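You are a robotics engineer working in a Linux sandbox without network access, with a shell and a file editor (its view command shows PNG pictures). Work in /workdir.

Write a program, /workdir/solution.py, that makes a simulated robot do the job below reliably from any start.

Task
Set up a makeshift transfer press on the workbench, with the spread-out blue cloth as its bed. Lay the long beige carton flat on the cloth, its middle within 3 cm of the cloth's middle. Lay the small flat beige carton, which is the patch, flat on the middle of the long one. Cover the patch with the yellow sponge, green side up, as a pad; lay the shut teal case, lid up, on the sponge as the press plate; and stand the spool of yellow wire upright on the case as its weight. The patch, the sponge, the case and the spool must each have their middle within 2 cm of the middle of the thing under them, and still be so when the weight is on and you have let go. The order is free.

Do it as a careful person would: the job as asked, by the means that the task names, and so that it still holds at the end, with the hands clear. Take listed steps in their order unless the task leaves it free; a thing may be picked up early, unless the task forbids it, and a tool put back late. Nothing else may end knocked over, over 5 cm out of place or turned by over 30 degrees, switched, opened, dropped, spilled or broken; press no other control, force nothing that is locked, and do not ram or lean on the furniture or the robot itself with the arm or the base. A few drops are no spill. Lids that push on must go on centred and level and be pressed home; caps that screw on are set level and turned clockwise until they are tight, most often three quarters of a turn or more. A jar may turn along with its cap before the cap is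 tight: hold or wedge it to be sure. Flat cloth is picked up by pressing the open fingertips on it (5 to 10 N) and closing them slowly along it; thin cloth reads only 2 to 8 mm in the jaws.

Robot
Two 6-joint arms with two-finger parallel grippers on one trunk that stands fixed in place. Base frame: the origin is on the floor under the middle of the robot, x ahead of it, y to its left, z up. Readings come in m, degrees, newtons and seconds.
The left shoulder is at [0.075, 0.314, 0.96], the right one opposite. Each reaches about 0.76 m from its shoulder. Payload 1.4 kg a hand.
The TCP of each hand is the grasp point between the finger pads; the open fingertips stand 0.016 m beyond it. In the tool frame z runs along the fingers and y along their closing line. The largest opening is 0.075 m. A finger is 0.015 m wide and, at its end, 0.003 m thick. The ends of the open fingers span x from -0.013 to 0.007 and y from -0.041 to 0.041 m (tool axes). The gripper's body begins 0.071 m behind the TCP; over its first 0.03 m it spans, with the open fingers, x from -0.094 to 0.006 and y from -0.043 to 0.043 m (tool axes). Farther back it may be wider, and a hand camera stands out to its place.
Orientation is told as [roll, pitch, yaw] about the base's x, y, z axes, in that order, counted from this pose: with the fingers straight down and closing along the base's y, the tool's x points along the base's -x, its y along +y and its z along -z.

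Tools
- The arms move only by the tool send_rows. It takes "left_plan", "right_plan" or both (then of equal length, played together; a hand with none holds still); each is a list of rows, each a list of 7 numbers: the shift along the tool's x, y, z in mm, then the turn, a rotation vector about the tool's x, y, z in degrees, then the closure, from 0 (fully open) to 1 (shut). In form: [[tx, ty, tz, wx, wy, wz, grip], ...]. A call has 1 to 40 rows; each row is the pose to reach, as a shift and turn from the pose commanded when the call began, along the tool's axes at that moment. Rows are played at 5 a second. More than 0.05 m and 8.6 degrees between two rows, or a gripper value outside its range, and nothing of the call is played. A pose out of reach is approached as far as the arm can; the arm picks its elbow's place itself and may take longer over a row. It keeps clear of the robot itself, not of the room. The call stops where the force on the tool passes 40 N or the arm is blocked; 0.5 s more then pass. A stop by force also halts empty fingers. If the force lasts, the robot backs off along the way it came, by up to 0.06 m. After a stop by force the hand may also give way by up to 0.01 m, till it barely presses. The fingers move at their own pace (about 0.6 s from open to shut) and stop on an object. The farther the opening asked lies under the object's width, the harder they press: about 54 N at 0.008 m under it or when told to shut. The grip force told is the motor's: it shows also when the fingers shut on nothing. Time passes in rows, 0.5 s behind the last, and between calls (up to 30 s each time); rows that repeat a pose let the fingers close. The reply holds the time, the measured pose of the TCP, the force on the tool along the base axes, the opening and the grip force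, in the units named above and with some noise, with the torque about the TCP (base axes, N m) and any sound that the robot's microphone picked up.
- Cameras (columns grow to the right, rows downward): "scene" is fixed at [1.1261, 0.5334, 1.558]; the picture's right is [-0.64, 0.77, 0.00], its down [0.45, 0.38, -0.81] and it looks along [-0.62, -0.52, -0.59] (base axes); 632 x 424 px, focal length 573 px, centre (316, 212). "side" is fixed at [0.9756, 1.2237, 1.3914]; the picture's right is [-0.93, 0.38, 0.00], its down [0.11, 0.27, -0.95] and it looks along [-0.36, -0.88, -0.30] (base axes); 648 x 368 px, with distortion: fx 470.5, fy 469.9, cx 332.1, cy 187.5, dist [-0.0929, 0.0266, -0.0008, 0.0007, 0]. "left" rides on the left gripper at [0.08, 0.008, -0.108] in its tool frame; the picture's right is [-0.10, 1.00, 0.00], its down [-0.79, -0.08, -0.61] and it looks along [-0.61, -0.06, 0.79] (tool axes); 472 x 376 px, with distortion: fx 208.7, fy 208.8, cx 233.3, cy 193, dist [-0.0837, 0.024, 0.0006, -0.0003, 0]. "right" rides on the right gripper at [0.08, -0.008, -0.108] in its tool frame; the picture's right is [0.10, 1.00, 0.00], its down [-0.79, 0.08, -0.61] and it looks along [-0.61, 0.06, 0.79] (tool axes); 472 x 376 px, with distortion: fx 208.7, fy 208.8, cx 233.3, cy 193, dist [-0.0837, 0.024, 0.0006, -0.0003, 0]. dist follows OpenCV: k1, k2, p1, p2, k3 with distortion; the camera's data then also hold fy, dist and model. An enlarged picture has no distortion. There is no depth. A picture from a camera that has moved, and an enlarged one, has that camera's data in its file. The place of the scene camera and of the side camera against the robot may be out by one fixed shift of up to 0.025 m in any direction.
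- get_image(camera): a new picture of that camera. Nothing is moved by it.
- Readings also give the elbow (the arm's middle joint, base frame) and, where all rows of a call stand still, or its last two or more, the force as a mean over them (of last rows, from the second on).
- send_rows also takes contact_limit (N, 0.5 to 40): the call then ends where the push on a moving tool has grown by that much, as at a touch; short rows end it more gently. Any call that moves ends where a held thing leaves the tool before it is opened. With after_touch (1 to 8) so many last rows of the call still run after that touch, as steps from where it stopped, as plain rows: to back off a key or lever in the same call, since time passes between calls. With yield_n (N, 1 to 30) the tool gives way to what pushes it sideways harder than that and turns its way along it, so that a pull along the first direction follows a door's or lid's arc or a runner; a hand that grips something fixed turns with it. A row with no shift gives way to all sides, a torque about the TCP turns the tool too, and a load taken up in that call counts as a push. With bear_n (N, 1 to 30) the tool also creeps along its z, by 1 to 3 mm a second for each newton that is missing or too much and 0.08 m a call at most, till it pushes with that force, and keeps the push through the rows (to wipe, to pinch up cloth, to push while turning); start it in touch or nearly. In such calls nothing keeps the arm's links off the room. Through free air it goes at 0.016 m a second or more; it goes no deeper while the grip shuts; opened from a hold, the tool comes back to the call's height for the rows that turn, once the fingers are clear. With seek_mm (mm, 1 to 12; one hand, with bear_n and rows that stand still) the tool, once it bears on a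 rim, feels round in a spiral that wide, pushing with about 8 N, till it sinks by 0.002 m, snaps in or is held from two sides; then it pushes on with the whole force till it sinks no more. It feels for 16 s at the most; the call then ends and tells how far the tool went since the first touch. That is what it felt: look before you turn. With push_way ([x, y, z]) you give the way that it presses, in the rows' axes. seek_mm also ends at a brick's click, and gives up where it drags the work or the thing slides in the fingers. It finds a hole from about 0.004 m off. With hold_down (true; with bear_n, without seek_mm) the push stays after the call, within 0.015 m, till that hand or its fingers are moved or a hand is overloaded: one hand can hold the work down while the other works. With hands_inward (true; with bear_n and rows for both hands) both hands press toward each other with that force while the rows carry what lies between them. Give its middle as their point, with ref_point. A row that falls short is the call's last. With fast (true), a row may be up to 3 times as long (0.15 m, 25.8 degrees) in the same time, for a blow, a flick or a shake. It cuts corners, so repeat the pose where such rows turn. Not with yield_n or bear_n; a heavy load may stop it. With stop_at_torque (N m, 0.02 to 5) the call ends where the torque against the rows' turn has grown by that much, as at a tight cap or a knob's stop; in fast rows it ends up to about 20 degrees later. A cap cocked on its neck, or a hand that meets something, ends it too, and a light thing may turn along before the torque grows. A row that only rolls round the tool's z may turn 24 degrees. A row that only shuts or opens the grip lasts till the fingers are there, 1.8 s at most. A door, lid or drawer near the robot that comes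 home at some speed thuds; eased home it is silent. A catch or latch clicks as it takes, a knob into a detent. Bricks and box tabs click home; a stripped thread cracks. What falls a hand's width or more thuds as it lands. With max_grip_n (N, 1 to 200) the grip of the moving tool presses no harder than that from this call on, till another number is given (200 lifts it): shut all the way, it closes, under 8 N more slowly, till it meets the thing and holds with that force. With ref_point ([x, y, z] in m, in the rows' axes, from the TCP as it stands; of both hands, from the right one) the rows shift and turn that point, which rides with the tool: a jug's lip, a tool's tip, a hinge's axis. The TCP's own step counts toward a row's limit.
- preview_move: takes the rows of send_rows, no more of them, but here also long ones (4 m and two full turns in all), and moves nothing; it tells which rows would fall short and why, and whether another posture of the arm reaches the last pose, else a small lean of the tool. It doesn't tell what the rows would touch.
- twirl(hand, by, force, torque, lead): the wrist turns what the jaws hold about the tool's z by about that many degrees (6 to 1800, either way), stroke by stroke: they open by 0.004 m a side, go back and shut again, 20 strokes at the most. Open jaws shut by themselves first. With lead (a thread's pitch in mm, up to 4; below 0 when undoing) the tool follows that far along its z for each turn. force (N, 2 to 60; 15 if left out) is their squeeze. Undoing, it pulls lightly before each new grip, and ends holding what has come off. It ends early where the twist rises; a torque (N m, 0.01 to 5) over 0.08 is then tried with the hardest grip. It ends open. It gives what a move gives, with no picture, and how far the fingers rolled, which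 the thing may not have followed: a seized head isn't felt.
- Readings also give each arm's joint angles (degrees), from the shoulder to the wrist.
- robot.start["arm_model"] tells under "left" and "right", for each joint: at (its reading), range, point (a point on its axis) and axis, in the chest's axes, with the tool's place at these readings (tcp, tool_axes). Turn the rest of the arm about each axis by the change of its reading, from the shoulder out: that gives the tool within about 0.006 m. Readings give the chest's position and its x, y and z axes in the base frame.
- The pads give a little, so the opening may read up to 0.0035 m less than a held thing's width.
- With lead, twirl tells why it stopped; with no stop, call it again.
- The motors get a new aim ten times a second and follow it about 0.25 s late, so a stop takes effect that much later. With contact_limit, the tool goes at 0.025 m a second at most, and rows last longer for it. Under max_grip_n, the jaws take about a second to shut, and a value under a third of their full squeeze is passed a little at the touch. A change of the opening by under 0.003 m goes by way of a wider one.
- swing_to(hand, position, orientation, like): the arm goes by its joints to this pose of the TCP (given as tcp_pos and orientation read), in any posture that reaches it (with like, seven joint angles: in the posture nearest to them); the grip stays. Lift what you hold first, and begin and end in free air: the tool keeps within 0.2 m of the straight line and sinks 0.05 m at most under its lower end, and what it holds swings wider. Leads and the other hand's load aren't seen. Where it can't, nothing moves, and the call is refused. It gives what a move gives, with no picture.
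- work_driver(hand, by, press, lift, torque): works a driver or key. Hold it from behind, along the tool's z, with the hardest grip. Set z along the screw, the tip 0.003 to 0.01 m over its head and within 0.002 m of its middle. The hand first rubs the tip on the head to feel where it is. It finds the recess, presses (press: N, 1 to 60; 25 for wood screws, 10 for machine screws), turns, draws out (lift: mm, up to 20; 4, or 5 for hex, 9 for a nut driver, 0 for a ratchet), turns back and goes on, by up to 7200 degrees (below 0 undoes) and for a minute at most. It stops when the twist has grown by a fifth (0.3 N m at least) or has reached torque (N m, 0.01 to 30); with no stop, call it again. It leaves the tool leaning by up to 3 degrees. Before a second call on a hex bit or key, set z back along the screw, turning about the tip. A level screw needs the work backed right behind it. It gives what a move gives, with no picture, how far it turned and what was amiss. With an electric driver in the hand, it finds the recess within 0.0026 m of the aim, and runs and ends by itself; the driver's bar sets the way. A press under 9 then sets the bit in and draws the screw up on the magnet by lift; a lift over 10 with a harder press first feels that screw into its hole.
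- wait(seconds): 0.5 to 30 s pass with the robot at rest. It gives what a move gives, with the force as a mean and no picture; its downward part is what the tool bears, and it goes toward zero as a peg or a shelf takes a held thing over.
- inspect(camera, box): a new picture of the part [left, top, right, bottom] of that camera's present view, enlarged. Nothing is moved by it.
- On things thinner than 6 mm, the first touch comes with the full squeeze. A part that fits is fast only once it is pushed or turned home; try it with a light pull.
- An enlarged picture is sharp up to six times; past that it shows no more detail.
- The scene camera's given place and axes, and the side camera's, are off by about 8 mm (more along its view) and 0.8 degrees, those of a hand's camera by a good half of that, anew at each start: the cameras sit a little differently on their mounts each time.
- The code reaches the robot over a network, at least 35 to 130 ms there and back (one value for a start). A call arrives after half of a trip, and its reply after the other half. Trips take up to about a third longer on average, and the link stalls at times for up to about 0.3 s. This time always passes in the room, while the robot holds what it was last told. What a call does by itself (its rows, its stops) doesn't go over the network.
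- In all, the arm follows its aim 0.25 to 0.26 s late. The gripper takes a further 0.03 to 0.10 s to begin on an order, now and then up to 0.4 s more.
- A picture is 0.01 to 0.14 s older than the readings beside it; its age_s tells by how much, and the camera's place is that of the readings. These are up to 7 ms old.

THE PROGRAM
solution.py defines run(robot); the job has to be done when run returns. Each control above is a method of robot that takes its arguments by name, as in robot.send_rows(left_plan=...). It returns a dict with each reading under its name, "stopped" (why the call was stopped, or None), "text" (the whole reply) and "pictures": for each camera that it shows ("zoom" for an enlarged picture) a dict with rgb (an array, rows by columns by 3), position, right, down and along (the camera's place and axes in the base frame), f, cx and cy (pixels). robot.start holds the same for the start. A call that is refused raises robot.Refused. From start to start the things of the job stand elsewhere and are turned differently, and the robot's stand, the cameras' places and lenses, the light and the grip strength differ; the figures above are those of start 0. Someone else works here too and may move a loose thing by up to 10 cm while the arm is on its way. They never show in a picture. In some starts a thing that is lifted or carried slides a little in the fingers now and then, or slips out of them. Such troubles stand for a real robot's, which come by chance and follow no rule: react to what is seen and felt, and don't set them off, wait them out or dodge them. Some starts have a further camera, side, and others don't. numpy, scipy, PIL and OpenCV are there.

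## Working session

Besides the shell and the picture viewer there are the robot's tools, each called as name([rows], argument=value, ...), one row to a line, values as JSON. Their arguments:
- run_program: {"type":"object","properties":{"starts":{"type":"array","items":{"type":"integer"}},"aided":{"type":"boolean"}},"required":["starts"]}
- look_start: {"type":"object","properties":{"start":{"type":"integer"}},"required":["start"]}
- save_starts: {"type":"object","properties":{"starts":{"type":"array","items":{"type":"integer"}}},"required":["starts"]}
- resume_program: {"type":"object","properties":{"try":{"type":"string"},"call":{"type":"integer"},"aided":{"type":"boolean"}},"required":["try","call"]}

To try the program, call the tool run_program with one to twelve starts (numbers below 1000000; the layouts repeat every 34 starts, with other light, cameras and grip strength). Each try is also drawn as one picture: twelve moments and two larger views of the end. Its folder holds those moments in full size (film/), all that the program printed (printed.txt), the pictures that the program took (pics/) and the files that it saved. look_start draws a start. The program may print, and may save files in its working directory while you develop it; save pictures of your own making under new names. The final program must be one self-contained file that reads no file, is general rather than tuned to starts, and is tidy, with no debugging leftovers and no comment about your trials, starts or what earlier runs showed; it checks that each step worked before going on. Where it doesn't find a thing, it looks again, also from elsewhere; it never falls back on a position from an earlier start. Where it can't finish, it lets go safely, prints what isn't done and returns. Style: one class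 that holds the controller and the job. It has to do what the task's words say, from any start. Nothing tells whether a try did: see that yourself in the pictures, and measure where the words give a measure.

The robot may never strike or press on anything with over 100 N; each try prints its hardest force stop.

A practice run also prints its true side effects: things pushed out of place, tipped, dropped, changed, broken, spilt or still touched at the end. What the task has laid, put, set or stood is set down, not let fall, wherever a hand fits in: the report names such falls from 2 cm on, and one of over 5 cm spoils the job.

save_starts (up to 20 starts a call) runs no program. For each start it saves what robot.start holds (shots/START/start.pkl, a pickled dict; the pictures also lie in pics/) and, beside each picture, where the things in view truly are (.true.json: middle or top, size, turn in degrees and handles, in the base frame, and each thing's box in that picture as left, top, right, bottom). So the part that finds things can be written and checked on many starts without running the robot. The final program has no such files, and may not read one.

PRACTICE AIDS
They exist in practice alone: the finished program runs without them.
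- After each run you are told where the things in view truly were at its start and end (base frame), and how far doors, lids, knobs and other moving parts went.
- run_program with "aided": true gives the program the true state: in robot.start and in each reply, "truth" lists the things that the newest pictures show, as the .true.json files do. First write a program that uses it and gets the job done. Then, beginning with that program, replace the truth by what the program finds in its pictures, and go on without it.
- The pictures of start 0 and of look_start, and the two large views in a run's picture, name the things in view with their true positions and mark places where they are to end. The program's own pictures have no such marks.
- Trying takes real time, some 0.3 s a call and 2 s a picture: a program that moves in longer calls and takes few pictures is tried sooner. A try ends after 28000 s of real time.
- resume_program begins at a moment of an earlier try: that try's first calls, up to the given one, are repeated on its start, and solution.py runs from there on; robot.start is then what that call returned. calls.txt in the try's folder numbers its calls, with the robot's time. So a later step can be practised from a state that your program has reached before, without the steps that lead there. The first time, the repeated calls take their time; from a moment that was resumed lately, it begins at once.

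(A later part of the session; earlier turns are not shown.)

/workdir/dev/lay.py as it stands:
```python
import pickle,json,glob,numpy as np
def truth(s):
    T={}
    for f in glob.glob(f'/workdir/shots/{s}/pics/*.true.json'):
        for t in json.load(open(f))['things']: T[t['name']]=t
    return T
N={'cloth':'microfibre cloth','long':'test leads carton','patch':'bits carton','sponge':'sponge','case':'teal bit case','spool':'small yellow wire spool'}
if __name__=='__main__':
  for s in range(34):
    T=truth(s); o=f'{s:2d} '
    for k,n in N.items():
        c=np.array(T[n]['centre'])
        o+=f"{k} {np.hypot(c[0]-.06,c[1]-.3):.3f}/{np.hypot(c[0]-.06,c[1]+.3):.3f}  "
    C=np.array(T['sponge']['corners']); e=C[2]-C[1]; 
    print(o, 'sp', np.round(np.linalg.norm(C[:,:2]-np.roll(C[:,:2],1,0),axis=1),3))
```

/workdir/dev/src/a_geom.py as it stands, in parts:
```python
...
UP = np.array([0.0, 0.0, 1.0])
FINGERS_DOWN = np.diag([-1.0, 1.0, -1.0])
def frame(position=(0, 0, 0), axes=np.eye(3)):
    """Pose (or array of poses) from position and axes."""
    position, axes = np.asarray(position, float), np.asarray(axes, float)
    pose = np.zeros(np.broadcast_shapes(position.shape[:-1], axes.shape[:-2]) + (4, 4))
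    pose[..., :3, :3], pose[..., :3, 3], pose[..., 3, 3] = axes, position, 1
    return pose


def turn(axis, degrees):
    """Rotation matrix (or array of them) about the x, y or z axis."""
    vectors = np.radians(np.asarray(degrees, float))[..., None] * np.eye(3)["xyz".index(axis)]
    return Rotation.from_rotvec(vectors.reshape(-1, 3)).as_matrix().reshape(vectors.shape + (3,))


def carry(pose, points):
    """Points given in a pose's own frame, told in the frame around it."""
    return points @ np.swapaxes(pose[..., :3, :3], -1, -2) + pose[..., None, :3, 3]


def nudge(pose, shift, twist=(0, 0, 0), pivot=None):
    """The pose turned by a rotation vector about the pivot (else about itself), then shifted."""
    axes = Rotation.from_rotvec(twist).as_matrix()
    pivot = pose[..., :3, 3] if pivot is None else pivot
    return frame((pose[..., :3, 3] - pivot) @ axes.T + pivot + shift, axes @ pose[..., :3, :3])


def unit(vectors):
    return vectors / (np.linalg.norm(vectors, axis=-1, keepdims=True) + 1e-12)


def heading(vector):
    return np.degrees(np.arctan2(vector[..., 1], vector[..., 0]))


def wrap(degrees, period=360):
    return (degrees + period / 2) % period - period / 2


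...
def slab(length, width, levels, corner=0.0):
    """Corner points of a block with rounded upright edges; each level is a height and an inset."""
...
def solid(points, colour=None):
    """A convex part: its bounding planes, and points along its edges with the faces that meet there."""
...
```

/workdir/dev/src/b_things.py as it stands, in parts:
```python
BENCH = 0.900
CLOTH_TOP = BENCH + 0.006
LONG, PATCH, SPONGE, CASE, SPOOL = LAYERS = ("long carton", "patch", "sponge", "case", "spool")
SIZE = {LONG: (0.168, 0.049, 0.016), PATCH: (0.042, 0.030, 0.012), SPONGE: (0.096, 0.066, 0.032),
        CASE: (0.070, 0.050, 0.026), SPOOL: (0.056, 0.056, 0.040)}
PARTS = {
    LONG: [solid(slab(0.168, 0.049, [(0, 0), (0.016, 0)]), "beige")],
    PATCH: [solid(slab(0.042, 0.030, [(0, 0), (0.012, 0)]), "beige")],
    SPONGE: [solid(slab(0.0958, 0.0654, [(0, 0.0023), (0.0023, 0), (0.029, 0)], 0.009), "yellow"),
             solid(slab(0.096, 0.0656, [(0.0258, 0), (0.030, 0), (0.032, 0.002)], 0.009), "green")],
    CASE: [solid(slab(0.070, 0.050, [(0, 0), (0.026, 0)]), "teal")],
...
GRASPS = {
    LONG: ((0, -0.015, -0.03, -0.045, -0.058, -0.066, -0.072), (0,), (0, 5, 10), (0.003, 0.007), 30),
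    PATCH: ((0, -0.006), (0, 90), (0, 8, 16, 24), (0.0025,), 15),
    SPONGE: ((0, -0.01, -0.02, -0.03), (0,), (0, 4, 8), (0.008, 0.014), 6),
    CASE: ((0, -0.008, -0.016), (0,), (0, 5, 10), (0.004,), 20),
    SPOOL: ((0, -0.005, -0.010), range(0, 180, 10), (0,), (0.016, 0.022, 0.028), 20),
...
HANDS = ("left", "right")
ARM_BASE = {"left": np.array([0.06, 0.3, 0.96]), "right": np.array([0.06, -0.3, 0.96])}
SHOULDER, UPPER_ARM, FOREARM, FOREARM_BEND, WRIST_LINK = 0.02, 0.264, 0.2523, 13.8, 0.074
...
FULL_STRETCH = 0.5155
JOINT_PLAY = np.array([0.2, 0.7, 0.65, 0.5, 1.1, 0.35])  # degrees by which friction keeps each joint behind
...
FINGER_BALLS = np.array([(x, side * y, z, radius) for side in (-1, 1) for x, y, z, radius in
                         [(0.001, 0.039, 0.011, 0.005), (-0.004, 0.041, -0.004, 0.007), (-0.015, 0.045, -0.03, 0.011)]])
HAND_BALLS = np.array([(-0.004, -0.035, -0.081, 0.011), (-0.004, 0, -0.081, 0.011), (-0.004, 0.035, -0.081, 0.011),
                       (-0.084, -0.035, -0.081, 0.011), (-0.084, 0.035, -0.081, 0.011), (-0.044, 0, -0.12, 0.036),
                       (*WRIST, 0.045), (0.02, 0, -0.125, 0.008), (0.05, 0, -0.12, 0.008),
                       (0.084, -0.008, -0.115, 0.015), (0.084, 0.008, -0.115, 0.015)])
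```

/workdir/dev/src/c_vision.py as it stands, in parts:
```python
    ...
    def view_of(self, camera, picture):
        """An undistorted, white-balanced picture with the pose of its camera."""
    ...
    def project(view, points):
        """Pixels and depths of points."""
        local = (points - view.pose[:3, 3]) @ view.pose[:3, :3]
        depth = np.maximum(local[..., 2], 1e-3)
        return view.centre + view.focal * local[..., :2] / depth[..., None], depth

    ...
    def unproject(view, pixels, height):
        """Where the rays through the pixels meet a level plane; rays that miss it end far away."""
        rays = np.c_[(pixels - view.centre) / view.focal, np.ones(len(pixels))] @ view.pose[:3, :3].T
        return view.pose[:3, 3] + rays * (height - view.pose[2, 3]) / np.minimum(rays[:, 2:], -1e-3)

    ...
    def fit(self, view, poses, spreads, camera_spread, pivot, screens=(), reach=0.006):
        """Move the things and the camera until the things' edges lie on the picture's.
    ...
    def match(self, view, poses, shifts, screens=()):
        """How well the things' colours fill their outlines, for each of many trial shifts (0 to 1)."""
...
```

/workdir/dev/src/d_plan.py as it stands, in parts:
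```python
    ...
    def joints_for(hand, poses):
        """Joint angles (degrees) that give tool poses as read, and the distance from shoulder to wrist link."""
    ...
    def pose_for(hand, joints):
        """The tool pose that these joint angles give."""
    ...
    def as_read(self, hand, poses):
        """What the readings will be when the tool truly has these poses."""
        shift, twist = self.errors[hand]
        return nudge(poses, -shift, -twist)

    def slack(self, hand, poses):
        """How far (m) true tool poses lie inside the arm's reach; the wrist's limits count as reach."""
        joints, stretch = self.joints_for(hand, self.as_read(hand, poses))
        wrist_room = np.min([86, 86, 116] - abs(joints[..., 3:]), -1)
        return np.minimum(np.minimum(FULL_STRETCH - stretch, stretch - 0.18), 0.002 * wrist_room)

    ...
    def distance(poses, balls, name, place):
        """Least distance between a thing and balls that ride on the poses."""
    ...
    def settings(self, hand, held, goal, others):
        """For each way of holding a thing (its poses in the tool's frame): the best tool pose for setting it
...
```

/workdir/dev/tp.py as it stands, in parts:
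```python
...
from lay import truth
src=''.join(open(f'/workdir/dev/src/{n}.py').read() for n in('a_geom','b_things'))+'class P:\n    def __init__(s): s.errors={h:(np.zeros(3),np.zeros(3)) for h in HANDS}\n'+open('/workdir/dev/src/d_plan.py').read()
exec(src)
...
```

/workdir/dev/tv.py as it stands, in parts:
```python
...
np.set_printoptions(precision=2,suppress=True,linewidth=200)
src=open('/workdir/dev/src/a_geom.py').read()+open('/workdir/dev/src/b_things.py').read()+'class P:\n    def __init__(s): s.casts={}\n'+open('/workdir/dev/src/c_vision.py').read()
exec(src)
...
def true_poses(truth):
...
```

```bash
cd /workdir/dev; cat >> src/b_things.py <<'E'
TIP = np.array([0.0063, 0.039, 0.016])  # the corner of an open fingertip that the hand's camera sees
# What the hand's camera sees of a finger whose pad lies at y = 0, and of the gripper's body.
FINGER_SHAPE = np.array([(0.008, -0.0005, 0.017), (-0.002, -0.0005, 0.017), (0.008, 0.005, 0.017),
                         (-0.002, 0.005, 0.017), (-0.012, -0.0005, -0.062), (-0.062, -0.0005, -0.062),
                         (-0.012, 0.040, -0.062), (-0.062, 0.040, -0.062)])
FINGERS = {side: solid(FINGER_SHAPE * [1, side, 1]) for side in (-1, 1)}
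GRIPPER_BODY = solid(np.array(list(product((-0.095, 0.004), (-0.07, 0.07), (-0.11, -0.06)))))


class Setback(Exception):
    """A step did not go as planned; the job looks again and goes on from there."""


class TransferPress:
    """The controller and the job."""

    def __init__(self, robot):
        self.robot = robot
        self.readings = robot.start
        self.casts = {}  # per camera: its colour cast
        self.scene_pose = None  # the scene camera's pose, corrected by the sizes of the things
        self.mounts = {}  # per hand: its camera's pose in the tool's frame as told
        self.mount_errors = {}  # per hand: by how much its camera really sits elsewhere
        self.errors = {hand: (np.zeros(3), np.eye(3)) for hand in HANDS}  # true tool pose against the read one
        self.aims = {}  # per hand: the pose last commanded
        self.headings = {hand: np.zeros(6) for hand in HANDS}  # per joint: the way it was last driven
        self.grips = {hand: 0.0 for hand in HANDS}
        self.held = {}  # per hand: the name of the thing in it, and its pose in the tool's frame
        self.places = {}  # per thing that is not in a hand: its pose
        self.stack = []  # the layers that lie as they should, from below
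        self.cloth = self.middle = None
        self.homes = {hand: heading(self.read_pose(hand)[:3, 3] - ARM_BASE[hand]) for hand in HANDS}
        for hand in HANDS:
            camera = self.view_of(hand, robot.start["pictures"][hand]).pose
            self.mounts[hand] = np.linalg.inv(self.read_pose(hand)) @ camera
        self.casts.clear()

E
python - <<'E'
s=open('src/d_plan.py').read()
s=s.replace('''        shift, twist = self.errors[hand]
        return nudge(poses, -shift, -twist)
''','''        shift, twist = self.errors[hand]
        return frame(poses[..., :3, 3] - shift, poses[..., :3, :3] @ twist.T)

    def as_true(self, hand, pose):
        """Where the tool truly is when it is read at this pose."""
        shift, twist = self.errors[hand]
        return frame(pose[:3, 3] + shift, pose[:3, :3] @ twist)
''')
open('src/d_plan.py','w').write(s)
E
cat > src/e_move.py <<'E'
    # ------------------------------------------------------------------ moving

    def read_pose(self, hand):
        axes = Rotation.from_euler("xyz", self.readings[hand + "_orientation"], degrees=True).as_matrix()
        return frame(self.readings[hand + "_tcp_pos"], axes @ FINGERS_DOWN)

    def tool(self, hand):
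        return self.as_true(hand, self.read_pose(hand))

    def gap(self, hand):
        return self.readings[hand + "_finger_gap"]

    def take_aim(self, hand):
        """Command the pose that the tool is read at, so that the commanded pose is known again."""
        pose = self.aims[hand] = self.read_pose(hand)
        self.headings[hand] = np.zeros(6)
        angles = Rotation.from_matrix(pose[:3, :3] @ FINGERS_DOWN).as_euler("xyz", degrees=True)
        try:
            self.readings = self.robot.swing_to(hand=hand, position=pose[:3, 3].tolist(), orientation=angles.tolist(),
                                                like=list(self.readings[hand + "_joint angles"]))
        except self.robot.Refused:
            pass

    def send(self, hand, poses, **options):
        """Play commanded poses.  A call that is stopped is a setback."""
        for first in range(0, len(poses), 40):
            steps = np.linalg.inv(self.aims[hand]) @ poses[first:first + 40]
            rows = np.c_[1000 * steps[:, :3, 3], Rotation.from_matrix(steps[:, :3, :3]).as_rotvec(degrees=True),
                         np.full(len(steps), self.grips[hand])]
            self.readings = self.robot.send_rows(**{hand + "_plan": rows.tolist()}, **options)
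            self.aims[hand] = self.aims[hand] @ steps[-1]
            if self.readings["stopped"]:
                reason = self.readings["stopped"]
                self.take_aim(hand)
                raise Setback(f"the {hand} arm stopped: {reason}")

    def follow(self, hand, poses, press=0.0):
        """Lead the tool through true poses.  Each joint is commanded ahead by what friction and load hold
        it back, and by what it takes to press down with `press` newtons."""
        have = self.joints_for(hand, self.read_pose(hand))[0]
        limit = 2.5 * JOINT_PLAY + 0.8
        lead = np.clip(self.joints_for(hand, self.aims[hand])[0] - have, -limit, limit)
        commands = []
        for want in self.joints_for(hand, self.as_read(hand, poses))[0]:
            way = np.where(abs(want - have) > 0.04, np.sign(want - have), self.headings[hand])
            lead = lead + 0.7 * JOINT_PLAY * (way - self.headings[hand])
            have, self.headings[hand] = want, way
            joints = np.clip(want + lead, [-140, -85, FOREARM_BEND + 6, -87, -87, -117], [165, 115, 170, 87, 87, 117])
            commands.append(self.pose_for(hand, joints))
        self.send(hand, np.array(commands))

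    @staticmethod
    def between(hand, start, goal, step):
        """Poses from start to goal, eased in and out, along an arc about the arm's base."""
        offsets = [pose[:3, 3] - ARM_BASE[hand] for pose in (start, goal)]
        sweep = wrap(heading(offsets[1]) - heading(offsets[0]))
        swung_back = turn("z", -sweep)
        twist = Rotation.from_matrix(start[:3, :3].T @ swung_back @ goal[:3, :3]).as_rotvec()
        rows = max(np.linalg.norm(offsets[1] - offsets[0]) / step, (np.degrees(np.linalg.norm(twist)) + abs(sweep)) / 6)
        share = 0.5 - 0.5 * np.cos(np.linspace(0, np.pi, int(1.6 * rows) + 2)[1:, None])
        straight = frame(offsets[0] + share * (swung_back @ offsets[1] - offsets[0]),
                         start[:3, :3] @ Rotation.from_rotvec(share * twist).as_matrix())
        return frame(ARM_BASE[hand], turn("z", share[:, 0] * sweep)) @ straight

    def glide(self, hand, goal, tolerance=None, step=0.012):
        """Move straight to a true pose; with a tolerance, correct until the readings are that near to it."""
        self.follow(hand, self.between(hand, self.tool(hand), goal, step))
        for _ in range(4 if tolerance else 0):
            if np.linalg.norm(self.tool(hand)[:3, 3] - goal[:3, 3]) < tolerance:
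                break
            self.follow(hand, goal[None])

    def clearance(self, hand, poses):
        """Least distance of the hand and its load from the bench and from the things on it."""
        balls = np.vstack([HAND_BALLS, FINGER_BALLS])
        if hand in self.held:
            name, held = self.held[hand]
            spots = carry(held, np.vstack([part.spots[::5] for part in PARTS[name]]))
            balls = np.vstack([balls, np.c_[spots, np.zeros(len(spots))]])
        gaps = [self.distance(poses, balls, name, place) for name, place in self.places.items()]
        return np.min([np.min(carry(poses, balls[:, :3])[..., 2] - balls[:, 3], -1) - CLOTH_TOP, *gaps], 0)

    def travel(self, hand, goal):
        """Go to a true pose in free air, on the lowest path that stays clear of everything."""
        start = self.tool(hand)
        step = 0.018 if hand in self.held else 0.028
        ends = np.array([start, goal])
        enough = min(0.03, self.clearance(hand, ends).min() - 0.002)
        path = self.between(hand, start, goal, step)
        for level in np.arange(ends[:, 2, 3].min() + 0.02, 1.15, 0.02):
            if self.clearance(hand, path).min() >= enough:
                break
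            corners = ends.copy()
            corners[:, 2, 3] = np.maximum(ends[:, 2, 3], level)
            stations = [start, *(self.within_reach(hand, corner) for corner in corners), goal]
            path = np.vstack([self.between(hand, a, b, step) for a, b in zip(stations, stations[1:])])
        self.follow(hand, path)

    def within_reach(self, hand, pose):
        """The pose, drawn in toward the arm's base as far as it takes to reach it."""
        inward = unit((ARM_BASE[hand] - pose[:3, 3]) * [1, 1, 0])
        options = nudge(pose, np.arange(0, 0.2, 0.002)[:, None] * inward)
        stretch = self.joints_for(hand, self.as_read(hand, options))[1]
        return options[np.argmax(stretch < FULL_STRETCH - 0.002)]

    def stand_off(self, hand, pose, height):
        """A pose above the given one, and a little back along the fingers."""
        return self.within_reach(hand, nudge(pose, height * (UP - 0.5 * pose[:3, 2] * [1, 1, 0])))

    @staticmethod
    def radial_pose(hand, azimuth, radius, height, tilt):
        axes = turn("z", azimuth)
        position = ARM_BASE[hand] * [1, 1, 0] + axes @ [radius, 0, height]
        return frame(position, axes @ turn("y", -tilt) @ FINGERS_DOWN)

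    def park(self, hand):
        """Draw the arm in, out of the other's way and out of the scene camera's view of the bench."""
        rest = self.radial_pose(hand, self.homes[hand], 0.28, 1.08, 28)
        if np.linalg.norm(self.tool(hand)[:3, 3] - rest[:3, 3]) > 0.04:
            self.travel(hand, rest)

    def set_grip(self, hand, closure, force=200):
        self.grips[hand] = closure
        self.send(hand, np.repeat(self.aims[hand][None], 3, 0), max_grip_n=force)

E
cat > src/f_look.py <<'E'
    # ------------------------------------------------------------------ finding things

    def resting_height(self, spot):
        on_cloth = self.cloth is not None and cv2.pointPolygonTest(self.cloth, tuple(map(float, spot[:2])), False) > 0
        return CLOTH_TOP if on_cloth else BENCH

    def screens(self, skip=(), hand=None):
        """The parts that may hide things: other things, and the hand that looks, with its load."""
        parts = [(part, place) for name, place in self.places.items() if name not in skip for part in PARTS[name]]
        if hand:
            tool = self.tool(hand)
            parts += [(FINGERS[side], tool @ frame([0, side * self.gap(hand) / 2, 0])) for side in FINGERS]
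            parts.append((GRIPPER_BODY, tool))
            if hand in self.held and self.held[hand][0] not in skip:
                name, held = self.held[hand]
                parts += [(part, tool @ held) for part in PARTS[name]]
        return parts

    def find_cloth(self, view):
        """Note the cloth's outline and middle, if enough of it shows."""
        mask = cv2.morphologyEx((view.likeness["blue"] > 0.5).astype(np.uint8), cv2.MORPH_OPEN, np.ones((3, 3)))
        patches = sorted(cv2.findContours(mask, cv2.RETR_EXTERNAL, cv2.CHAIN_APPROX_NONE)[0], key=cv2.contourArea)
        rims = [self.unproject(view, patch[:, 0], CLOTH_TOP)[:, :2] for patch in patches[::-1][:4] if len(patch) > 40]
        if rims:
            rim = np.vstack([rim for rim in rims if np.linalg.norm(rim.mean(0) - rims[0].mean(0)) < 0.25])
            outline = cv2.convexHull(rim.astype(np.float32))
            centre, sides, _ = cv2.minAreaRect(outline)
            if 0.28 < min(sides) and max(sides) < 0.40:
                self.cloth, self.middle = outline, np.array(centre)

    def best_match(self, view, name, pose, span, rise, screens):
        """The pose near the given one, at any heading, in which the thing's colours match best."""
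        steps = np.linspace(-span, span, 2 * round(span / 0.004) + 1)
        shifts = np.array(list(product(steps, steps, np.linspace(-rise, rise, 2 * round(rise / 0.004) + 1))))
        best = (-1, pose)
        for yaw in range(0, 180, {SPOOL: 180, LONG: 6}.get(name, 15)):
            turned = nudge(pose, 0, np.radians(yaw) * UP)
            scores = self.match(view, {name: turned}, shifts, screens)
            if scores.max() > best[0]:
                best = scores.max(), nudge(turned, shifts[scores.argmax()])
        return best

    def search(self, view, name, screens):
        """Look for a thing all over a picture.  Gives its pose, or None."""
        colour = PARTS[name][-1 if name == SPONGE else 0].colour
        mask = cv2.morphologyEx((view.likeness[colour] > 0.5).astype(np.uint8), cv2.MORPH_OPEN, np.ones((3, 3)))
        _, _, stats, centres = cv2.connectedComponentsWithStats(mask)
        seeds = self.unproject(view, centres[1:], BENCH + 0.7 * SIZE[name][2])
        areas = stats[1:, cv2.CC_STAT_AREA] * (self.project(view, seeds)[1] / view.focal) ** 2
        share = areas / (SIZE[name][0] * SIZE[name][1])
        near = np.min([np.linalg.norm(seeds - base, axis=1) for base in ARM_BASE.values()], 0) < 0.95
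        likely = np.flatnonzero(near & (seeds[:, 0] > 0.15) & (share > 0.12) & (share < 4))
        best = (0.3, None)
        for seed in seeds[sorted(likely, key=lambda k: abs(np.log(share[k])))[:6]]:
            pose = frame([*seed[:2], self.resting_height(seed)])
            score, pose = self.best_match(view, name, pose, 0.04 if name == LONG else 0.02, 0, screens)
            if score > 0.25:
                score, pose = self.confirm(view, name, pose, screens)
                best = max(best, (score, pose), key=lambda pair: pair[0])
        return best[1]

    def confirm(self, view, name, pose, screens):
        """Fit a lying thing with the camera held still.  Gives a score (0 to 1) and its pose."""
        moved, found = self.fit(view, {name: pose}, {name: [0.01, 0.01, 0, 0, 0, 0.3]}, [0] * 6, UP, screens)
        return found[name] * self.match(view, moved, np.zeros((1, 3)), screens)[0], moved[name]

    def scene_view(self, around=None):
        """A picture from the scene camera: whole, or enlarged about some points."""
        if around is None:
            picture = self.robot.get_image(camera="scene")["pictures"]["scene"]
        else:
            whole = self.view_of("scene", self.robot.start["pictures"]["scene"])
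            whole.pose = self.scene_pose
            picture = self.robot.inspect(camera="scene", box=self.box_about(whole, around, 12))["pictures"]["zoom"]
        view = self.view_of("scene", picture)
        view.pose = view.pose if self.scene_pose is None else self.scene_pose
        return view

    def box_about(self, view, points, margin):
        """The part of a picture, of the picture's own shape, that holds the points."""
        size = np.array(view.rgb.shape[1::-1])
        pixels = np.clip(self.project(view, points)[0], 0, size)
        half = size * np.clip(np.max((np.ptp(pixels, axis=0) + 2 * margin) / size), 0.2, 1) / 2
        centre = np.clip((pixels.min(0) + pixels.max(0)) / 2, half, size - half)
        return [int(edge) for edge in (*(centre - half), *(centre + half))]

    def survey(self):
        """Find the cloth and all things that are not yet stacked in the scene camera's picture."""
        view = self.scene_view()
        self.find_cloth(view)
        for name in LAYERS[len(self.stack):]:
            place = self.search(view, name, self.screens(skip=LAYERS[len(self.stack):]))
            if place is not None:
                self.places[name] = place
        if self.scene_pose is None and self.places:
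            spreads = {name: [0.05, 0.05, 0, 0, 0, 0.2] for name in self.places}
            for _ in range(2):
                self.places.update(self.fit(view, self.places, spreads, [0, 0, 0.02, 0.012, 0.012, 0],
                                            view.pose[:3, 3], reach=0.004)[0])
            self.scene_pose = view.pose
            self.find_cloth(view)

    def hand_view(self, hand, around, margin):
        """An enlarged picture from a hand's camera, with the camera's true pose as far as it is known."""
        whole = self.view_of(hand, self.robot.start["pictures"][hand]) if hand not in self.lenses else self.lenses[hand]
        mount = nudge(self.mounts[hand], self.mount_errors.get(hand, 0))
        whole.pose = self.tool(hand) @ mount
        picture = self.robot.inspect(camera=hand, box=self.box_about(whole, around, margin))["pictures"]["zoom"]
        view = self.view_of(hand, picture)
        view.read, view.mount = view.pose @ np.linalg.inv(self.mounts[hand]), mount
        view.pose = self.as_true(hand, view.read) @ mount
        return view

    def calibrate(self, hand):
        """Learn how the hand's camera really sits, from where it sees the fingertips against the cloth."""
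        toward = np.r_[self.middle, 0] - ARM_BASE[hand]
        for veer in (0, 10, -10, 20):
            self.travel(hand, self.radial_pose(hand, heading(toward) + veer, min(np.hypot(*toward[:2]) - 0.1, 0.46),
                                               1.0, 24))
            tips = np.array([TIP * [1, side, 1] for side in (-1, 1)])
            view = self.hand_view(hand, carry(self.tool(hand), tips), 50)
            view.pose = view.mount
            pixels = [self.fingertip(view, pixel) for pixel in self.project(view, tips)[0]]
            if all(pixel is not None for pixel in pixels):
                rays = unit(np.c_[(pixels - view.centre) / view.focal, [1, 1]]) @ view.mount[:3, :3].T
                across = [np.eye(3) - np.outer(ray, ray) for ray in rays]
                eye = np.linalg.solve(sum(across), across[0] @ tips[0] + across[1] @ tips[1])
                if np.linalg.norm(eye - view.mount[:3, 3]) < 0.02:
                    self.mount_errors[hand] = eye - view.mount[:3, 3]
                    return
        self.mount_errors[hand] = np.zeros(3)

    @staticmethod
    def fingertip(view, pixel):
        """The topmost point of the dark finger near a pixel, or None if what lies behind it is too dark."""
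        half = int(0.1 * view.focal)
        corner = np.maximum(pixel.astype(int) - half, 0)
        light = view.rgb[corner[1]:corner[1] + 2 * half, corner[0]:corner[0] + 2 * half].max(2)
        light = cv2.resize(cv2.GaussianBlur(light, (0, 0), 0.5), None, fx=3, fy=3)
        behind, finger = np.percentile(light[:half], 20), np.percentile(light[-half:], 8)
        labels = cv2.connectedComponents((light < (behind + finger) / 2).astype(np.uint8))[1]
        if behind < 1.6 * finger or not labels[-1].any():
            return None
        rows, columns = np.nonzero(labels == np.bincount(labels[-1][labels[-1] > 0]).argmax())
        if rows.min() == 0:
            return None
        return corner + np.array([columns[rows < rows.min() + 9].mean() + 0.5, rows.min()]) / 3 - 0.5

    def corners(self, name, pose):
        return carry(pose, slab(*SIZE[name][:2], [(0, 0), (SIZE[name][2], 0)]))

    def look(self, hand, names, doubt):
        """Look at a thing, or at the layers of the stack, and at what the hand holds.  `doubt` tells how far
        (m) they may be from where they are thought to be.  Tells whether they were seen."""
        around = [self.corners(name, self.places[name]) for name in names]
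        if hand in self.held:
            around.append(self.corners(self.held[hand][0], self.tool(hand) @ self.held[hand][1]))
        view = self.hand_view(hand, np.vstack(around), 15 + 1200 * doubt)
        if hand in self.held:
            self.see_held(hand, view)
        return bool(names) and self.see_lying(hand, view, names, doubt)

    def see_lying(self, hand, view, names, doubt):
        """Fit lying things in a hand's picture, and learn from them where the hand truly is."""
        start, screens = view.pose, self.screens(names, hand)
        poses = {name: self.places[name] for name in names}
        guesses = [(np.zeros(3), poses)]
        if len(names) == 1:
            pose = self.best_match(view, names[0], poses[names[0]], doubt, min(doubt, 0.016), screens)[1]
            guesses.append((pose[:3, 3] - poses[names[0]][:3, 3], {names[0]: frame(poses[names[0]][:3, 3], pose[:3, :3])}))
            spreads = {names[0]: [0, 0, 0, 0, 0, 0.2]}
        else:
            steps = np.linspace(-doubt, doubt, 2 * round(doubt / 0.003) + 1)
            shifts = np.array(list(product(steps, steps, steps[abs(steps) < 0.017])))
            guesses.append((shifts[self.match(view, poses, shifts, screens).argmax()], poses))
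            spreads = {name: [0.001, 0.001, 0.001, 0.015, 0.015, 0.03] for name in names}
            spreads[names[-1]] = [0.004, 0.004, 0.002, 0.03, 0.03, 0.1]
        best = None
        for shift, guess in guesses:
            view.pose = nudge(start, -shift)
            tool = view.pose @ np.linalg.inv(view.mount)
            seen_from = self.screens(names) + [(part, nudge(pose, -shift)) for part, pose in self.screens(LAYERS, hand)]
            moved, found = self.fit(view, guess, spreads, [0.01, 0.01, 0.01, 0.03, 0.03, 0.002], tool[:3, 3], seen_from)
            score = np.mean(list(found.values())) + self.match(view, moved, np.zeros((1, 3)), seen_from)[0]
            if best is None or score > best[0]:
                best = score, view.pose, moved, found
        score, view.pose, moved, found = best
        if max(found.values()) < 0.5:
            return False
        tool = view.pose @ np.linalg.inv(view.mount)
        self.errors[hand] = tool[:3, 3] - view.read[:3, 3], view.read[:3, :3].T @ tool[:3, :3]
        self.places.update({name: moved[name] for name in names if found[name] > 0.4})
        return True

    def see_held(self, hand, view):
        """Fit the thing in the hand, which may have slid."""
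        name, held = self.held[hand]
        tool = view.pose @ np.linalg.inv(view.mount)
        screens = self.screens(LAYERS, hand)
        moved, found = self.fit(view, {name: tool @ held}, {name: [0.005] * 3 + [0.08] * 3}, [0] * 6, UP, screens)
        if found[name] > 0.45:
            self.held[hand] = name, np.linalg.inv(tool) @ moved[name]

E
cat > src/g_job.py <<'E'
    # ------------------------------------------------------------------ the job

    def goal_of(self, name):
        """Where the middle of a layer's underside belongs."""
        index = LAYERS.index(name)
        below = [layer for layer in self.stack if LAYERS.index(layer) < index]
        if not below:
            return np.r_[self.middle, CLOTH_TOP + sum(SIZE[layer][2] for layer in LAYERS[:index])]
        height = self.places[below[-1]][2, 3] + sum(SIZE[layer][2] for layer in LAYERS[len(below) - 1:index])
        return np.r_[self.places[below[:2][-1]][:2, 3], height]

    def pick(self, name, goal, hand):
        """Take a thing, looking again on the way down."""
        if hand not in self.mount_errors:
            self.calibrate(hand)
        group = self.stack + [name] if self.places[name][2, 3] > CLOTH_TOP + 0.008 else [name]
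        for height, doubt in ((0.08, 0.04), (SIZE[name][2] + 0.012, 0.012), (0, 0)):
            plan = self.plan(name, goal, self.places, [hand])
            if plan is None or plan.blockers:
                raise Setback(f"the {name} lies otherwise than thought")
            if height == 0:
                break
            if height == 0.08:
                self.travel(hand, self.stand_off(hand, plan.pose, height))
            else:
                self.glide(hand, self.stand_off(hand, plan.pose, height), 0.003)
            if not self.look(hand, group, doubt):
                raise Setback(f"the {name} is not where it was")
        self.glide(hand, plan.pose, 0.0015, step=0.008)
        self.set_grip(hand, 1.0, GRASPS[name][4])
        if self.gap(hand) < 0.02:
            raise Setback(f"the fingers missed the {name}")
        held = np.linalg.inv(self.tool(hand)) @ self.places.pop(name)
        held[1, 3] = 0
        self.held[hand] = name, held
        self.glide(hand, self.within_reach(hand, nudge(self.tool(hand), 0.045 * UP)))

    def put(self, hand, goal, stacking):
        """Set the held thing down, on the stack or else on the cloth, and look at how it lies."""
        name = self.held[hand][0]
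        under = list(self.stack) if stacking else []
        for height, doubt in ((0.045, 0.03), (0.012, 0.009), (-0.001, 0)):
            goal = self.goal_of(name) if stacking else goal
            poses, cost = self.settings(hand, self.held[hand][1][None], goal, self.places)
            pose = self.within_reach(hand, nudge(poses[0], height * UP))
            if height > 0.04:
                self.travel(hand, pose)
            else:
                self.glide(hand, pose, 0.0015, step=0.008)
            if doubt:
                self.look(hand, under, doubt)
        place = self.tool(hand) @ self.held.pop(hand)[1]
        self.places[name] = frame([*place[:2, 3], goal[2]], turn("z", heading(place[:3, 0])))
        self.set_grip(hand, 0.0)
        self.glide(hand, self.stand_off(hand, self.tool(hand), 0.06))
        if not self.look(hand, under + [name], 0.009):
            raise Setback(f"the {name} is not where it was put")
        if stacking:
            self.stack.append(name)

    def work(self):
        for hand in HANDS:
            self.take_aim(hand)
            start = self.tool(hand)
            radius = np.hypot(*(start[:2, 3] - ARM_BASE[hand][:2]))
            self.glide(hand, self.radial_pose(hand, self.homes[hand], radius, max(start[2, 3], 1.02), 30), step=0.025)
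            self.park(hand)
        for name in LAYERS:
            self.survey()
            plan = self.plan(name, self.goal_of(name), self.places)
            self.pick(name, self.goal_of(name), plan.hand)
            self.put(plan.hand, self.goal_of(name), True)
            self.park(plan.hand)


def run(robot):
    TransferPress(robot).work()
E
python - <<'E'
s=open('src/b_things.py').read()
s=s.replace('''        for hand in HANDS:
            camera = self.view_of(hand, robot.start["pictures"][hand]).pose
            self.mounts[hand] = np.linalg.inv(self.read_pose(hand)) @ camera
        self.casts.clear()
''','''        self.wholes = {camera: self.view_of(camera, picture) for camera, picture in robot.start["pictures"].items()}
        self.mounts = {hand: np.linalg.inv(self.read_pose(hand)) @ self.wholes[hand].pose for hand in HANDS}
''').replace('''        self.mounts = {}  # per hand: its camera's pose in the tool's frame as told
''','')
open('src/b_things.py','w').write(s)
s=open('src/f_look.py').read()
s=s.replace('''        whole = self.view_of(hand, self.robot.start["pictures"][hand]) if hand not in self.lenses else self.lenses[hand]
''','''        whole = self.wholes[hand]
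''').replace('''self.view_of("scene", self.robot.start["pictures"]["scene"])''','self.wholes["scene"]')
open('src/f_look.py','w').write(s)
E
cat > hooks.py <<'E'


# ======================= dev hooks =======================
import pickle, copy, time, traceback
np.set_printoptions(precision=1, suppress=True, linewidth=220)
_V = open("verbose.txt", "w"); _LOG = []; _N = [0]; _T0 = time.time()
def _v(*a): print(f"[{_N[0]}]", *a, file=_V, flush=True)
_TN = {LONG: 'test leads carton', PATCH: 'bits carton', SPONGE: 'sponge', CASE: 'teal bit case', SPOOL: 'small yellow wire spool'}
class _Spy:
    def __init__(s, robot): s._r = robot; s.start = robot.start; s.Refused = robot.Refused; s.truth = {}; s.pic = None
    def __getattr__(s, n):
        def call(**k):
            _N[0] += 1
            r = getattr(s._r, n)(**k)
            if r.get('pictures'):
                s.pic = r['pictures']
                for t in r.get('truth') or []: s.truth[t['name']] = t
            if r.get('stopped') or 'short' in r.get('text', '') or 'sound' in r.get('text', ''):
                _v('   !!', n, r.get('stopped'), [l for l in r['text'].split('\n') if not l.startswith(('left_', 'right_', 'chest'))])
            return r
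        return call
def _state(p): return copy.deepcopy({k: v for k, v in p.__dict__.items() if k not in ('robot', 'wholes', 'readings')} | {'readings': {k: v for k, v in p.readings.items() if k not in ('pictures', 'truth', 'arm_model')}})
def _ps(T): return f"{T[:3,3]*1000} y{heading(T[:3,0]):.0f} t{np.degrees(np.arccos(np.clip(abs(T[2,2]),0,1))):.1f}"
def _tr(p, n):
    t = p.robot.truth.get(_TN[n]); return '' if t is None else f"TRUE {np.array(t['centre'])*1000} y{t.get('yaw',0)+90:.0f} t{t.get('tilt')}"
def _wrap(name, after, before=None):
    f = getattr(TransferPress, name, None)
    if f is None: return
    def g(p, *a, **k):
        b = before(p, *a, **k) if before else None
        try: r = f(p, *a, **k)
        except Exception as e: _v(name, 'RAISED', repr(e)); raise
        if after: after(p, r, b, *a, **k)
        return r
    setattr(TransferPress, name, g)
def _err(p, h): return f"err {p.errors[h][0]*1000} {Rotation.from_matrix(p.errors[h][1]).as_rotvec(degrees=True)}"
_F = {}
def _fit(p, r, b, *a, **k): _F.update({n: round(float(x), 2) for n, x in r[1].items()})
_wrap('fit', _fit)
def _look(p, r, b, h, names, *a, **k):
    _LOG.append(('look', _N[0], b, (h, names, *a), p.robot.pic, copy.deepcopy(p.robot.truth), _state(p)))
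    _v('look', h, r, _err(p, h), {n: _F.get(n) for n in names}); _F2 = dict(_F); _F.clear()
    for n in names:
        if n in p.places: _v('      ', n, _ps(p.places[n]), _tr(p, n))
    if h in p.held: n, T = p.held[h]; _v('       held', n, _F2.get(n), T[:3, 3] * 1000, _ps(p.tool(h) @ T), _tr(p, n))
_wrap('look', _look, lambda p, *a, **k: _state(p))
def _survey(p, r, b, *a, **k):
    _LOG.append(('survey', _N[0], b, a, p.robot.pic, copy.deepcopy(p.robot.truth), _state(p)))
    _v('survey', None if p.middle is None else p.middle * 1000, p.robot.truth.get('microfibre cloth', {}).get('centre'), p.stack)
    for n in p.places: _v('      ', n, _ps(p.places[n]), _tr(p, n))
_wrap('survey', _survey, lambda p, *a, **k: _state(p))
def _mv(tag): return lambda p, r, b, h, goal, *a, **k: _v(tag, h, _ps(goal), 'miss', (p.tool(h) - goal)[:3, 3] * 1000, f'calls {_N[0]-b} slack {p.slack(h, goal)*1000:.0f} F', p.readings[h + '_contact_force'], 'gap', p.gap(h))
_wrap('glide', _mv('glide'), lambda *a, **k: _N[0]); _wrap('travel', _mv('travel'), lambda *a, **k: _N[0])
_wrap('set_grip', lambda p, r, b, h, *a, **k: _v('grip', h, a, p.gap(h), p.readings[h + '_grip_force']))
_wrap('calibrate', lambda p, r, b, h: (_v('calib', h, p.mount_errors[h] * 1000, p.casts), _LOG.append(('calib', _N[0], None, (h,), p.robot.pic, None, _state(p)))))
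for _n in ('pick', 'put', 'pull', 'shift_aside', 'recover', 'transfer'):
    _wrap(_n, None, lambda p, *a, _n=_n, **k: _v('==', _n, [x for x in a if isinstance(x, (str, bool))], 'clock', p.readings['clock'], f'real {time.time()-_T0:.0f}'))
def run(robot):
    try: TransferPress(_Spy(robot)).work()
    except Exception: traceback.print_exc(file=_V); print(traceback.format_exc()[-400:])
    finally: pickle.dump((robot.start, _LOG), open('log.pkl', 'wb')); _v(f'real {time.time()-_T0:.0f}')
E
cat > build.sh <<'E'
#!/bin/bash
cd /workdir/dev; cat src/[a-g]_*.py > main.py
if [ "$1" = final ]; then cp main.py ../solution.py; else cat main.py hooks.py $1 > ../solution.py; fi
python -m py_compile ../solution.py
E
chmod +x build.sh; ./build.sh
cat > t4.py <<'E'
# scene survey on the saved starts
import pickle,time,numpy as np,sys
from main import *
from tv import true_poses
from lay import truth
np.set_printoptions(precision=0,suppress=True,linewidth=200)
class R:
    def __init__(s,st): s.start=st
    def get_image(s,camera): return s.start
for s in map(int,sys.argv[1:]) if sys.argv[1:] else range(40):
    st=pickle.load(open(f'/workdir/shots/{s}/start.pkl','rb')); p=TransferPress(R(st)); t=time.time(); p.survey(); T=truth(s); B=true_poses(T.values())
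    d={n:(p.places[n]-B[n])[:2,3]*1000 for n in p.places}; m=np.median(list(d.values()),0)
    print(s,m,'cloth',None if p.middle is None else (p.middle-T['microfibre cloth']['centre'][:2])*1000-m,*[f"{n[:4]} {d[n]-m} {wrap(heading(p.places[n][:3,0])-heading(B[n][:3,0]),180)*(n!=SPOOL):.0f}" if n in d else f'{n[:4]} MISSING' for n in LAYERS],f'{time.time()-t:.1f}s')
E
python t4.py
```

```text
0 [-5.  6.] cloth [2. 3.] long MISSING patc [4. 4.] -0 spon [ 0. -1.] 1 case MISSING spoo [-1.  0.] 0 1.2s
1 [ 0. 22.] cloth [ 0. -4.] long [0. 0.] -0 patc [-3.  0.] 0 spon [ 5. -9.] -0 case [-5.  0.] 0 spoo [ 3. -9.] -0 1.1s
2 [-14.  -9.] cloth [0. 1.] long [0. 1.] 0 patc [-2.  1.] 1 spon [4. 0.] -0 case [-4. -0.] 1 spoo [ 3. -1.] -0 1.4s
3 [ 4. 11.] cloth [ 1. -0.] long [-2.  3.] 0 patc MISSING spon [ 2. -2.] -0 case [-4.  0.] 1 spoo [ 3. -0.] -0 1.8s
4 [ 10. -10.] cloth [-1. -2.] long [-3.  5.] 0 patc MISSING spon [ 3. -3.] 1 case [-4. -1.] 0 spoo [3. 1.] -0 1.1s
5 [-14.   4.] cloth [0. 1.] long MISSING patc [-1.  3.] -2 spon [ 2. -3.] -0 case [-3.  4.] -1 spoo [ 1. -4.] -0 0.8s
6 [-2. -8.] cloth [-2. -2.] long [-3.  5.] 1 patc MISSING spon [ 4. -3.] 1 case [-5.  2.] 0 spoo [ 3. -2.] -0 1.1s
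7 [-23.   6.] cloth [-4.  2.] long MISSING patc MISSING spon [ 1. -2.] 1 case [-14.   5.] 1 spoo [0. 0.] 0 1.1s
8 [-3.  9.] cloth [-0.  2.] long MISSING patc [-4.  5.] 1 spon [ 2. -1.] 0 case MISSING spoo [0. 0.] 0 1.1s
9 [-9. -9.] cloth [4. 0.] long [0. 1.] 1 patc [-1. -1.] 1 spon [8. 0.] 1 case [-4. -3.] 1 spoo [8. 0.] 0 2.0s
10 [-5. -7.] cloth [-0. -1.] long [0. 5.] 1 patc [-2.  2.] 2 spon [ 2. -8.] 2 case [-5. -1.] 1 spoo [7. 0.] 0 1.4s
11 [-15.  12.] cloth [5. 1.] long [0. 0.] 0 patc [-0. -1.] 2 spon [6. 0.] 1 case [-3. -2.] 0 spoo [9. 2.] -0 1.0s
12 [-8.  5.] cloth [-1. -3.] long [1. 0.] 1 patc [0. 0.] -2 spon [-0. -5.] 0 case [-2.  0.] -0 spoo [ 1. -5.] 0 1.2s
13 [16.  6.] cloth [3. 0.] long MISSING patc [-2.  2.] -0 spon [ 2. -1.] -0 case [-4.  1.] 0 spoo [ 3. -3.] -0 1.2s
14 [2. 7.] cloth [ 2. -3.] long [9. 0.] 0 patc [-0.  3.] -1 spon [ 0. -6.] -1 case [-4.  3.] 0 spoo [  7. -10.] -0 1.2s
15 [-13. -11.] cloth [2. 2.] long [2. 5.] 1 patc [-2.  1.] 1 spon [ 5. -2.] 2 case [-3. -1.] 1 spoo MISSING 1.1s
16 [-21.  -1.] cloth [2. 1.] long [0. 3.] 1 patc [-145. -561.] 21 spon [ 2. -1.] 1 case [-2.  2.] -1 spoo [1. 0.] -0 1.6s
17 [-15.  -9.] cloth [3. 2.] long MISSING patc [-3.  4.] -1 spon [ 3. -3.] 0 case [-4.  3.] 1 spoo [ 5. -3.] -0 1.4s
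18 [-18.  27.] cloth [-3. -3.] long MISSING patc [-1.  3.] 0 spon [ 1. -3.] -0 case [-4.  4.] -1 spoo [ 2. -4.] 0 1.7s
19 [1. 8.] cloth [1. 0.] long [-1.  4.] 1 patc MISSING spon [ 1. -3.] 0 case [-4.  2.] -1 spoo [ 1. -2.] -0 1.2s
20 [18. 10.] cloth [1. 1.] long [0. 1.] 1 patc [-0.  2.] 0 spon [ 1. -1.] 0 case [-4. -1.] 1 spoo [4. 0.] 0 1.5s
21 [-1.  8.] cloth [-1. -1.] long [3. 1.] -1 patc [0. 0.] -0 spon [-1. -6.] -1 case [-3.  0.] -0 spoo [ 0. -6.] 0 1.2s
22 [ 13. -24.] cloth [-2.  3.] long [11.  3.] -0 patc [-2.  4.] -1 spon [-1. -3.] 1 case MISSING spoo [ 1. -3.] 0 2.0s
23 [-5. 13.] cloth [2. 1.] long [3. 0.] -1 patc [2. 2.] 0 spon [-1. -2.] -1 case [0. 2.] -0 spoo [-0. -4.] 0 1.1s
24 [-19.  -7.] cloth [4. 1.] long [-482. 1138.] -63 patc [ 1. -0.] -1 spon [ 4. -2.] 0 case [-1.  0.] -1 spoo MISSING 1.0s
25 [ 3. 31.] cloth [ 3. -4.] long [3. 0.] -1 patc [2. 1.] -2 spon [-4. -9.] -2 case [0. 2.] -1 spoo [ -4. -13.] -0 1.2s
26 [-6. 21.] cloth [ 3. -3.] long [0. 2.] 0 patc [-1.  1.] -0 spon [ 3. -6.] 0 case [-3.  0.] 0 spoo [ 3. -3.] 0 1.2s
27 [28.  7.] cloth [-1. -2.] long [2. 0.] -0 patc [1. 1.] -1 spon [-2. -3.] -1 case [0. 2.] -1 spoo [-2. -5.] 0 1.8s
28 [ 18. -16.] cloth [ 5. -3.] long [0. 3.] 1 patc [-0.  0.] 1 spon [11. -4.] 1 case [-1. -2.] 1 spoo [12.  0.] 0 1.5s
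29 [-23.   2.] cloth [ 3. -0.] long [-3.  0.] -0 patc [-1.  4.] -1 spon [ 1. -3.] -0 case [0. 1.] -0 spoo [ 1. -4.] 0 1.0s
30 [-1. 34.] cloth [ 2. -1.] long MISSING patc [-3.  2.] -3 spon [ 3. -1.] -0 case [-4.  1.] -1 spoo [ 3. -4.] 0 1.2s
31 [-3. -6.] cloth [ 2. -0.] long [0. 2.] 1 patc [-3. -1.] 1 spon [11.  0.] 1 case [-6. -3.] 1 spoo [10.  0.] -0 1.8s
32 [-0.  4.] cloth [-0. -1.] long [1. 0.] -0 patc [0. 0.] -0 spon [-0. -2.] -0 case [-1.  2.] -0 spoo [ 0. -4.] -0 1.0s
33 [-9. 16.] cloth [0. 2.] long [-1. -0.] -0 patc [3. 0.] 1 spon [-2.  0.] -0 case [0. 1.] -1 spoo [ 1. -2.] -0 2.0s
34 [-17.   3.] cloth [-1.  4.] long MISSING patc MISSING spon [ 2. -1.] -0 case [-7.  6.] -1 spoo [0. 0.] 0 1.1s
35 [ 8. -2.] cloth [ 2. -1.] long [0. 2.] 0 patc [-2.  1.] 1 spon [ 5. -3.] 0 case [-4.  0.] 0 spoo [ 4. -1.] -0 1.0s
36 [10. 14.] cloth [ 3. -4.] long [0. 0.] 0 patc [-1.  2.] 1 spon [ 5. -8.] -1 case [-4.  0.] 0 spoo [ 6. -6.] -0 2.3s
37 [-15.  -3.] cloth [1. 0.] long [-4. 10.] 1 patc MISSING spon [ 4. -6.] 1 case [-9.  3.] 1 spoo [ 6. -3.] -0 1.1s
38 [ 2. -0.] cloth [7. 9.] long [ 9. 19.] 3 patc [-154. -511.] 33 spon [ 0. -4.] 1 case [-4.  2.] 1 spoo [2. 0.] -0 1.3s
39 [-25.  -5.] cloth [ 5. -1.] long [0. 2.] 0 patc [-1.  0.] 2 spon [ 6. -5.] -0 case [-4.  0.] 0 spoo [ 6. -6.] -0 1.1s
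```

run_program(starts=[8,25], aided=true)

```text
start 8: the program ran to its end; ended at 9 s after 7 calls; force stops 0; side effects: none; picture: runs/009_start8/film.png
truly, at the start (base frame, m): test leads carton middle [0.671, 0.162, 0.908], turned 90.0 degrees; microfibre cloth middle [0.474, -0.069, 0.903], its own corners [[0.654, -0.224, 0.903], [0.627, 0.099, 0.904], [0.305, 0.079, 0.903], [0.331, -0.243, 0.905]], 100% lying open; bits carton middle [0.511, 0.136, 0.906], turned -115.0 degrees; sponge middle [0.445, -0.386, 0.916]; teal bit case middle [0.419, 0.155, 0.908], turned 90.0 degrees; small yellow wire spool middle [0.575, -0.285, 0.92], turned -149.0 degrees; bit case lid middle [0.419, 0.155, 0.921], turned 90.0 degrees
truly, at the end (base frame, m): test leads carton middle [0.671, 0.162, 0.908], turned 90.0 degrees; microfibre cloth middle [0.474, -0.069, 0.903], its own corners [[0.654, -0.224, 0.903], [0.627, 0.099, 0.904], [0.305, 0.079, 0.903], [0.331, -0.243, 0.905]], 100% lying open; bits carton middle [0.511, 0.136, 0.906], turned -115.0 degrees; sponge middle [0.445, -0.386, 0.916]; teal bit case middle [0.419, 0.155, 0.908], turned 90.0 degrees; small yellow wire spool middle [0.575, -0.285, 0.92], turned -149.0 degrees; bit case lid middle [0.419, 0.155, 0.921], turned 90.0 degrees
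:
  File "solution.py", line 904, in run
    try: TransferPress(_Spy(robot)).work()
         ~~~~~~~~~~~~~~~~~~~~~~~~~~~~~~~^^
  File "solution.py", line 838, in work
    plan = self.plan(name, self.goal_of(name), self.places)
  File "solution.py", line 423, in plan
    local, base_cost = self.grasps(name, places[name])
                                         ~~~~~~^^^^^^
KeyError: 'long carton'

start 25: the program ran to its end; ended at 215 s after 141 calls; force stops 0; side effects: none; picture: runs/009_start25/film.png
truly, at the start (base frame, m): test leads carton middle [0.656, 0.169, 0.908], turned 90.0 degrees; microfibre cloth middle [0.474, -0.069, 0.903], its own corners [[0.654, -0.224, 0.903], [0.627, 0.099, 0.904], [0.305, 0.079, 0.903], [0.331, -0.243, 0.905]], 100% lying open; bits carton middle [0.489, 0.167, 0.906], turned -11.0 degrees; sponge middle [0.462, -0.352, 0.916]; teal bit case middle [0.399, 0.155, 0.908], turned 90.0 degrees; small yellow wire spool middle [0.633, -0.36, 0.92], turned -45.0 degrees; bit case lid middle [0.399, 0.155, 0.921], turned 90.0 degrees
truly, at the end (base frame, m): test leads carton middle [0.475, -0.062, 0.913], turned 52.0 degrees; microfibre cloth middle [0.474, -0.069, 0.903], its own corners [[0.654, -0.224, 0.903], [0.627, 0.099, 0.904], [0.305, 0.079, 0.903], [0.331, -0.243, 0.905]], 100% lying open; bits carton middle [0.484, -0.069, 0.927], turned -40.0 degrees; sponge middle [0.48, -0.065, 0.948]; teal bit case middle [0.48, -0.061, 0.972], turned 52.0 degrees; small yellow wire spool middle [0.483, -0.061, 1.01], turned -11.0 degrees; bit case lid middle [0.48, -0.061, 0.985], turned 52.0 degrees
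truly, parts that move: right steel bench drawer slides from 0 (shut) to 415 (open) mm: 0 at the start, 0 to 0 on the way, 0 at the end
```

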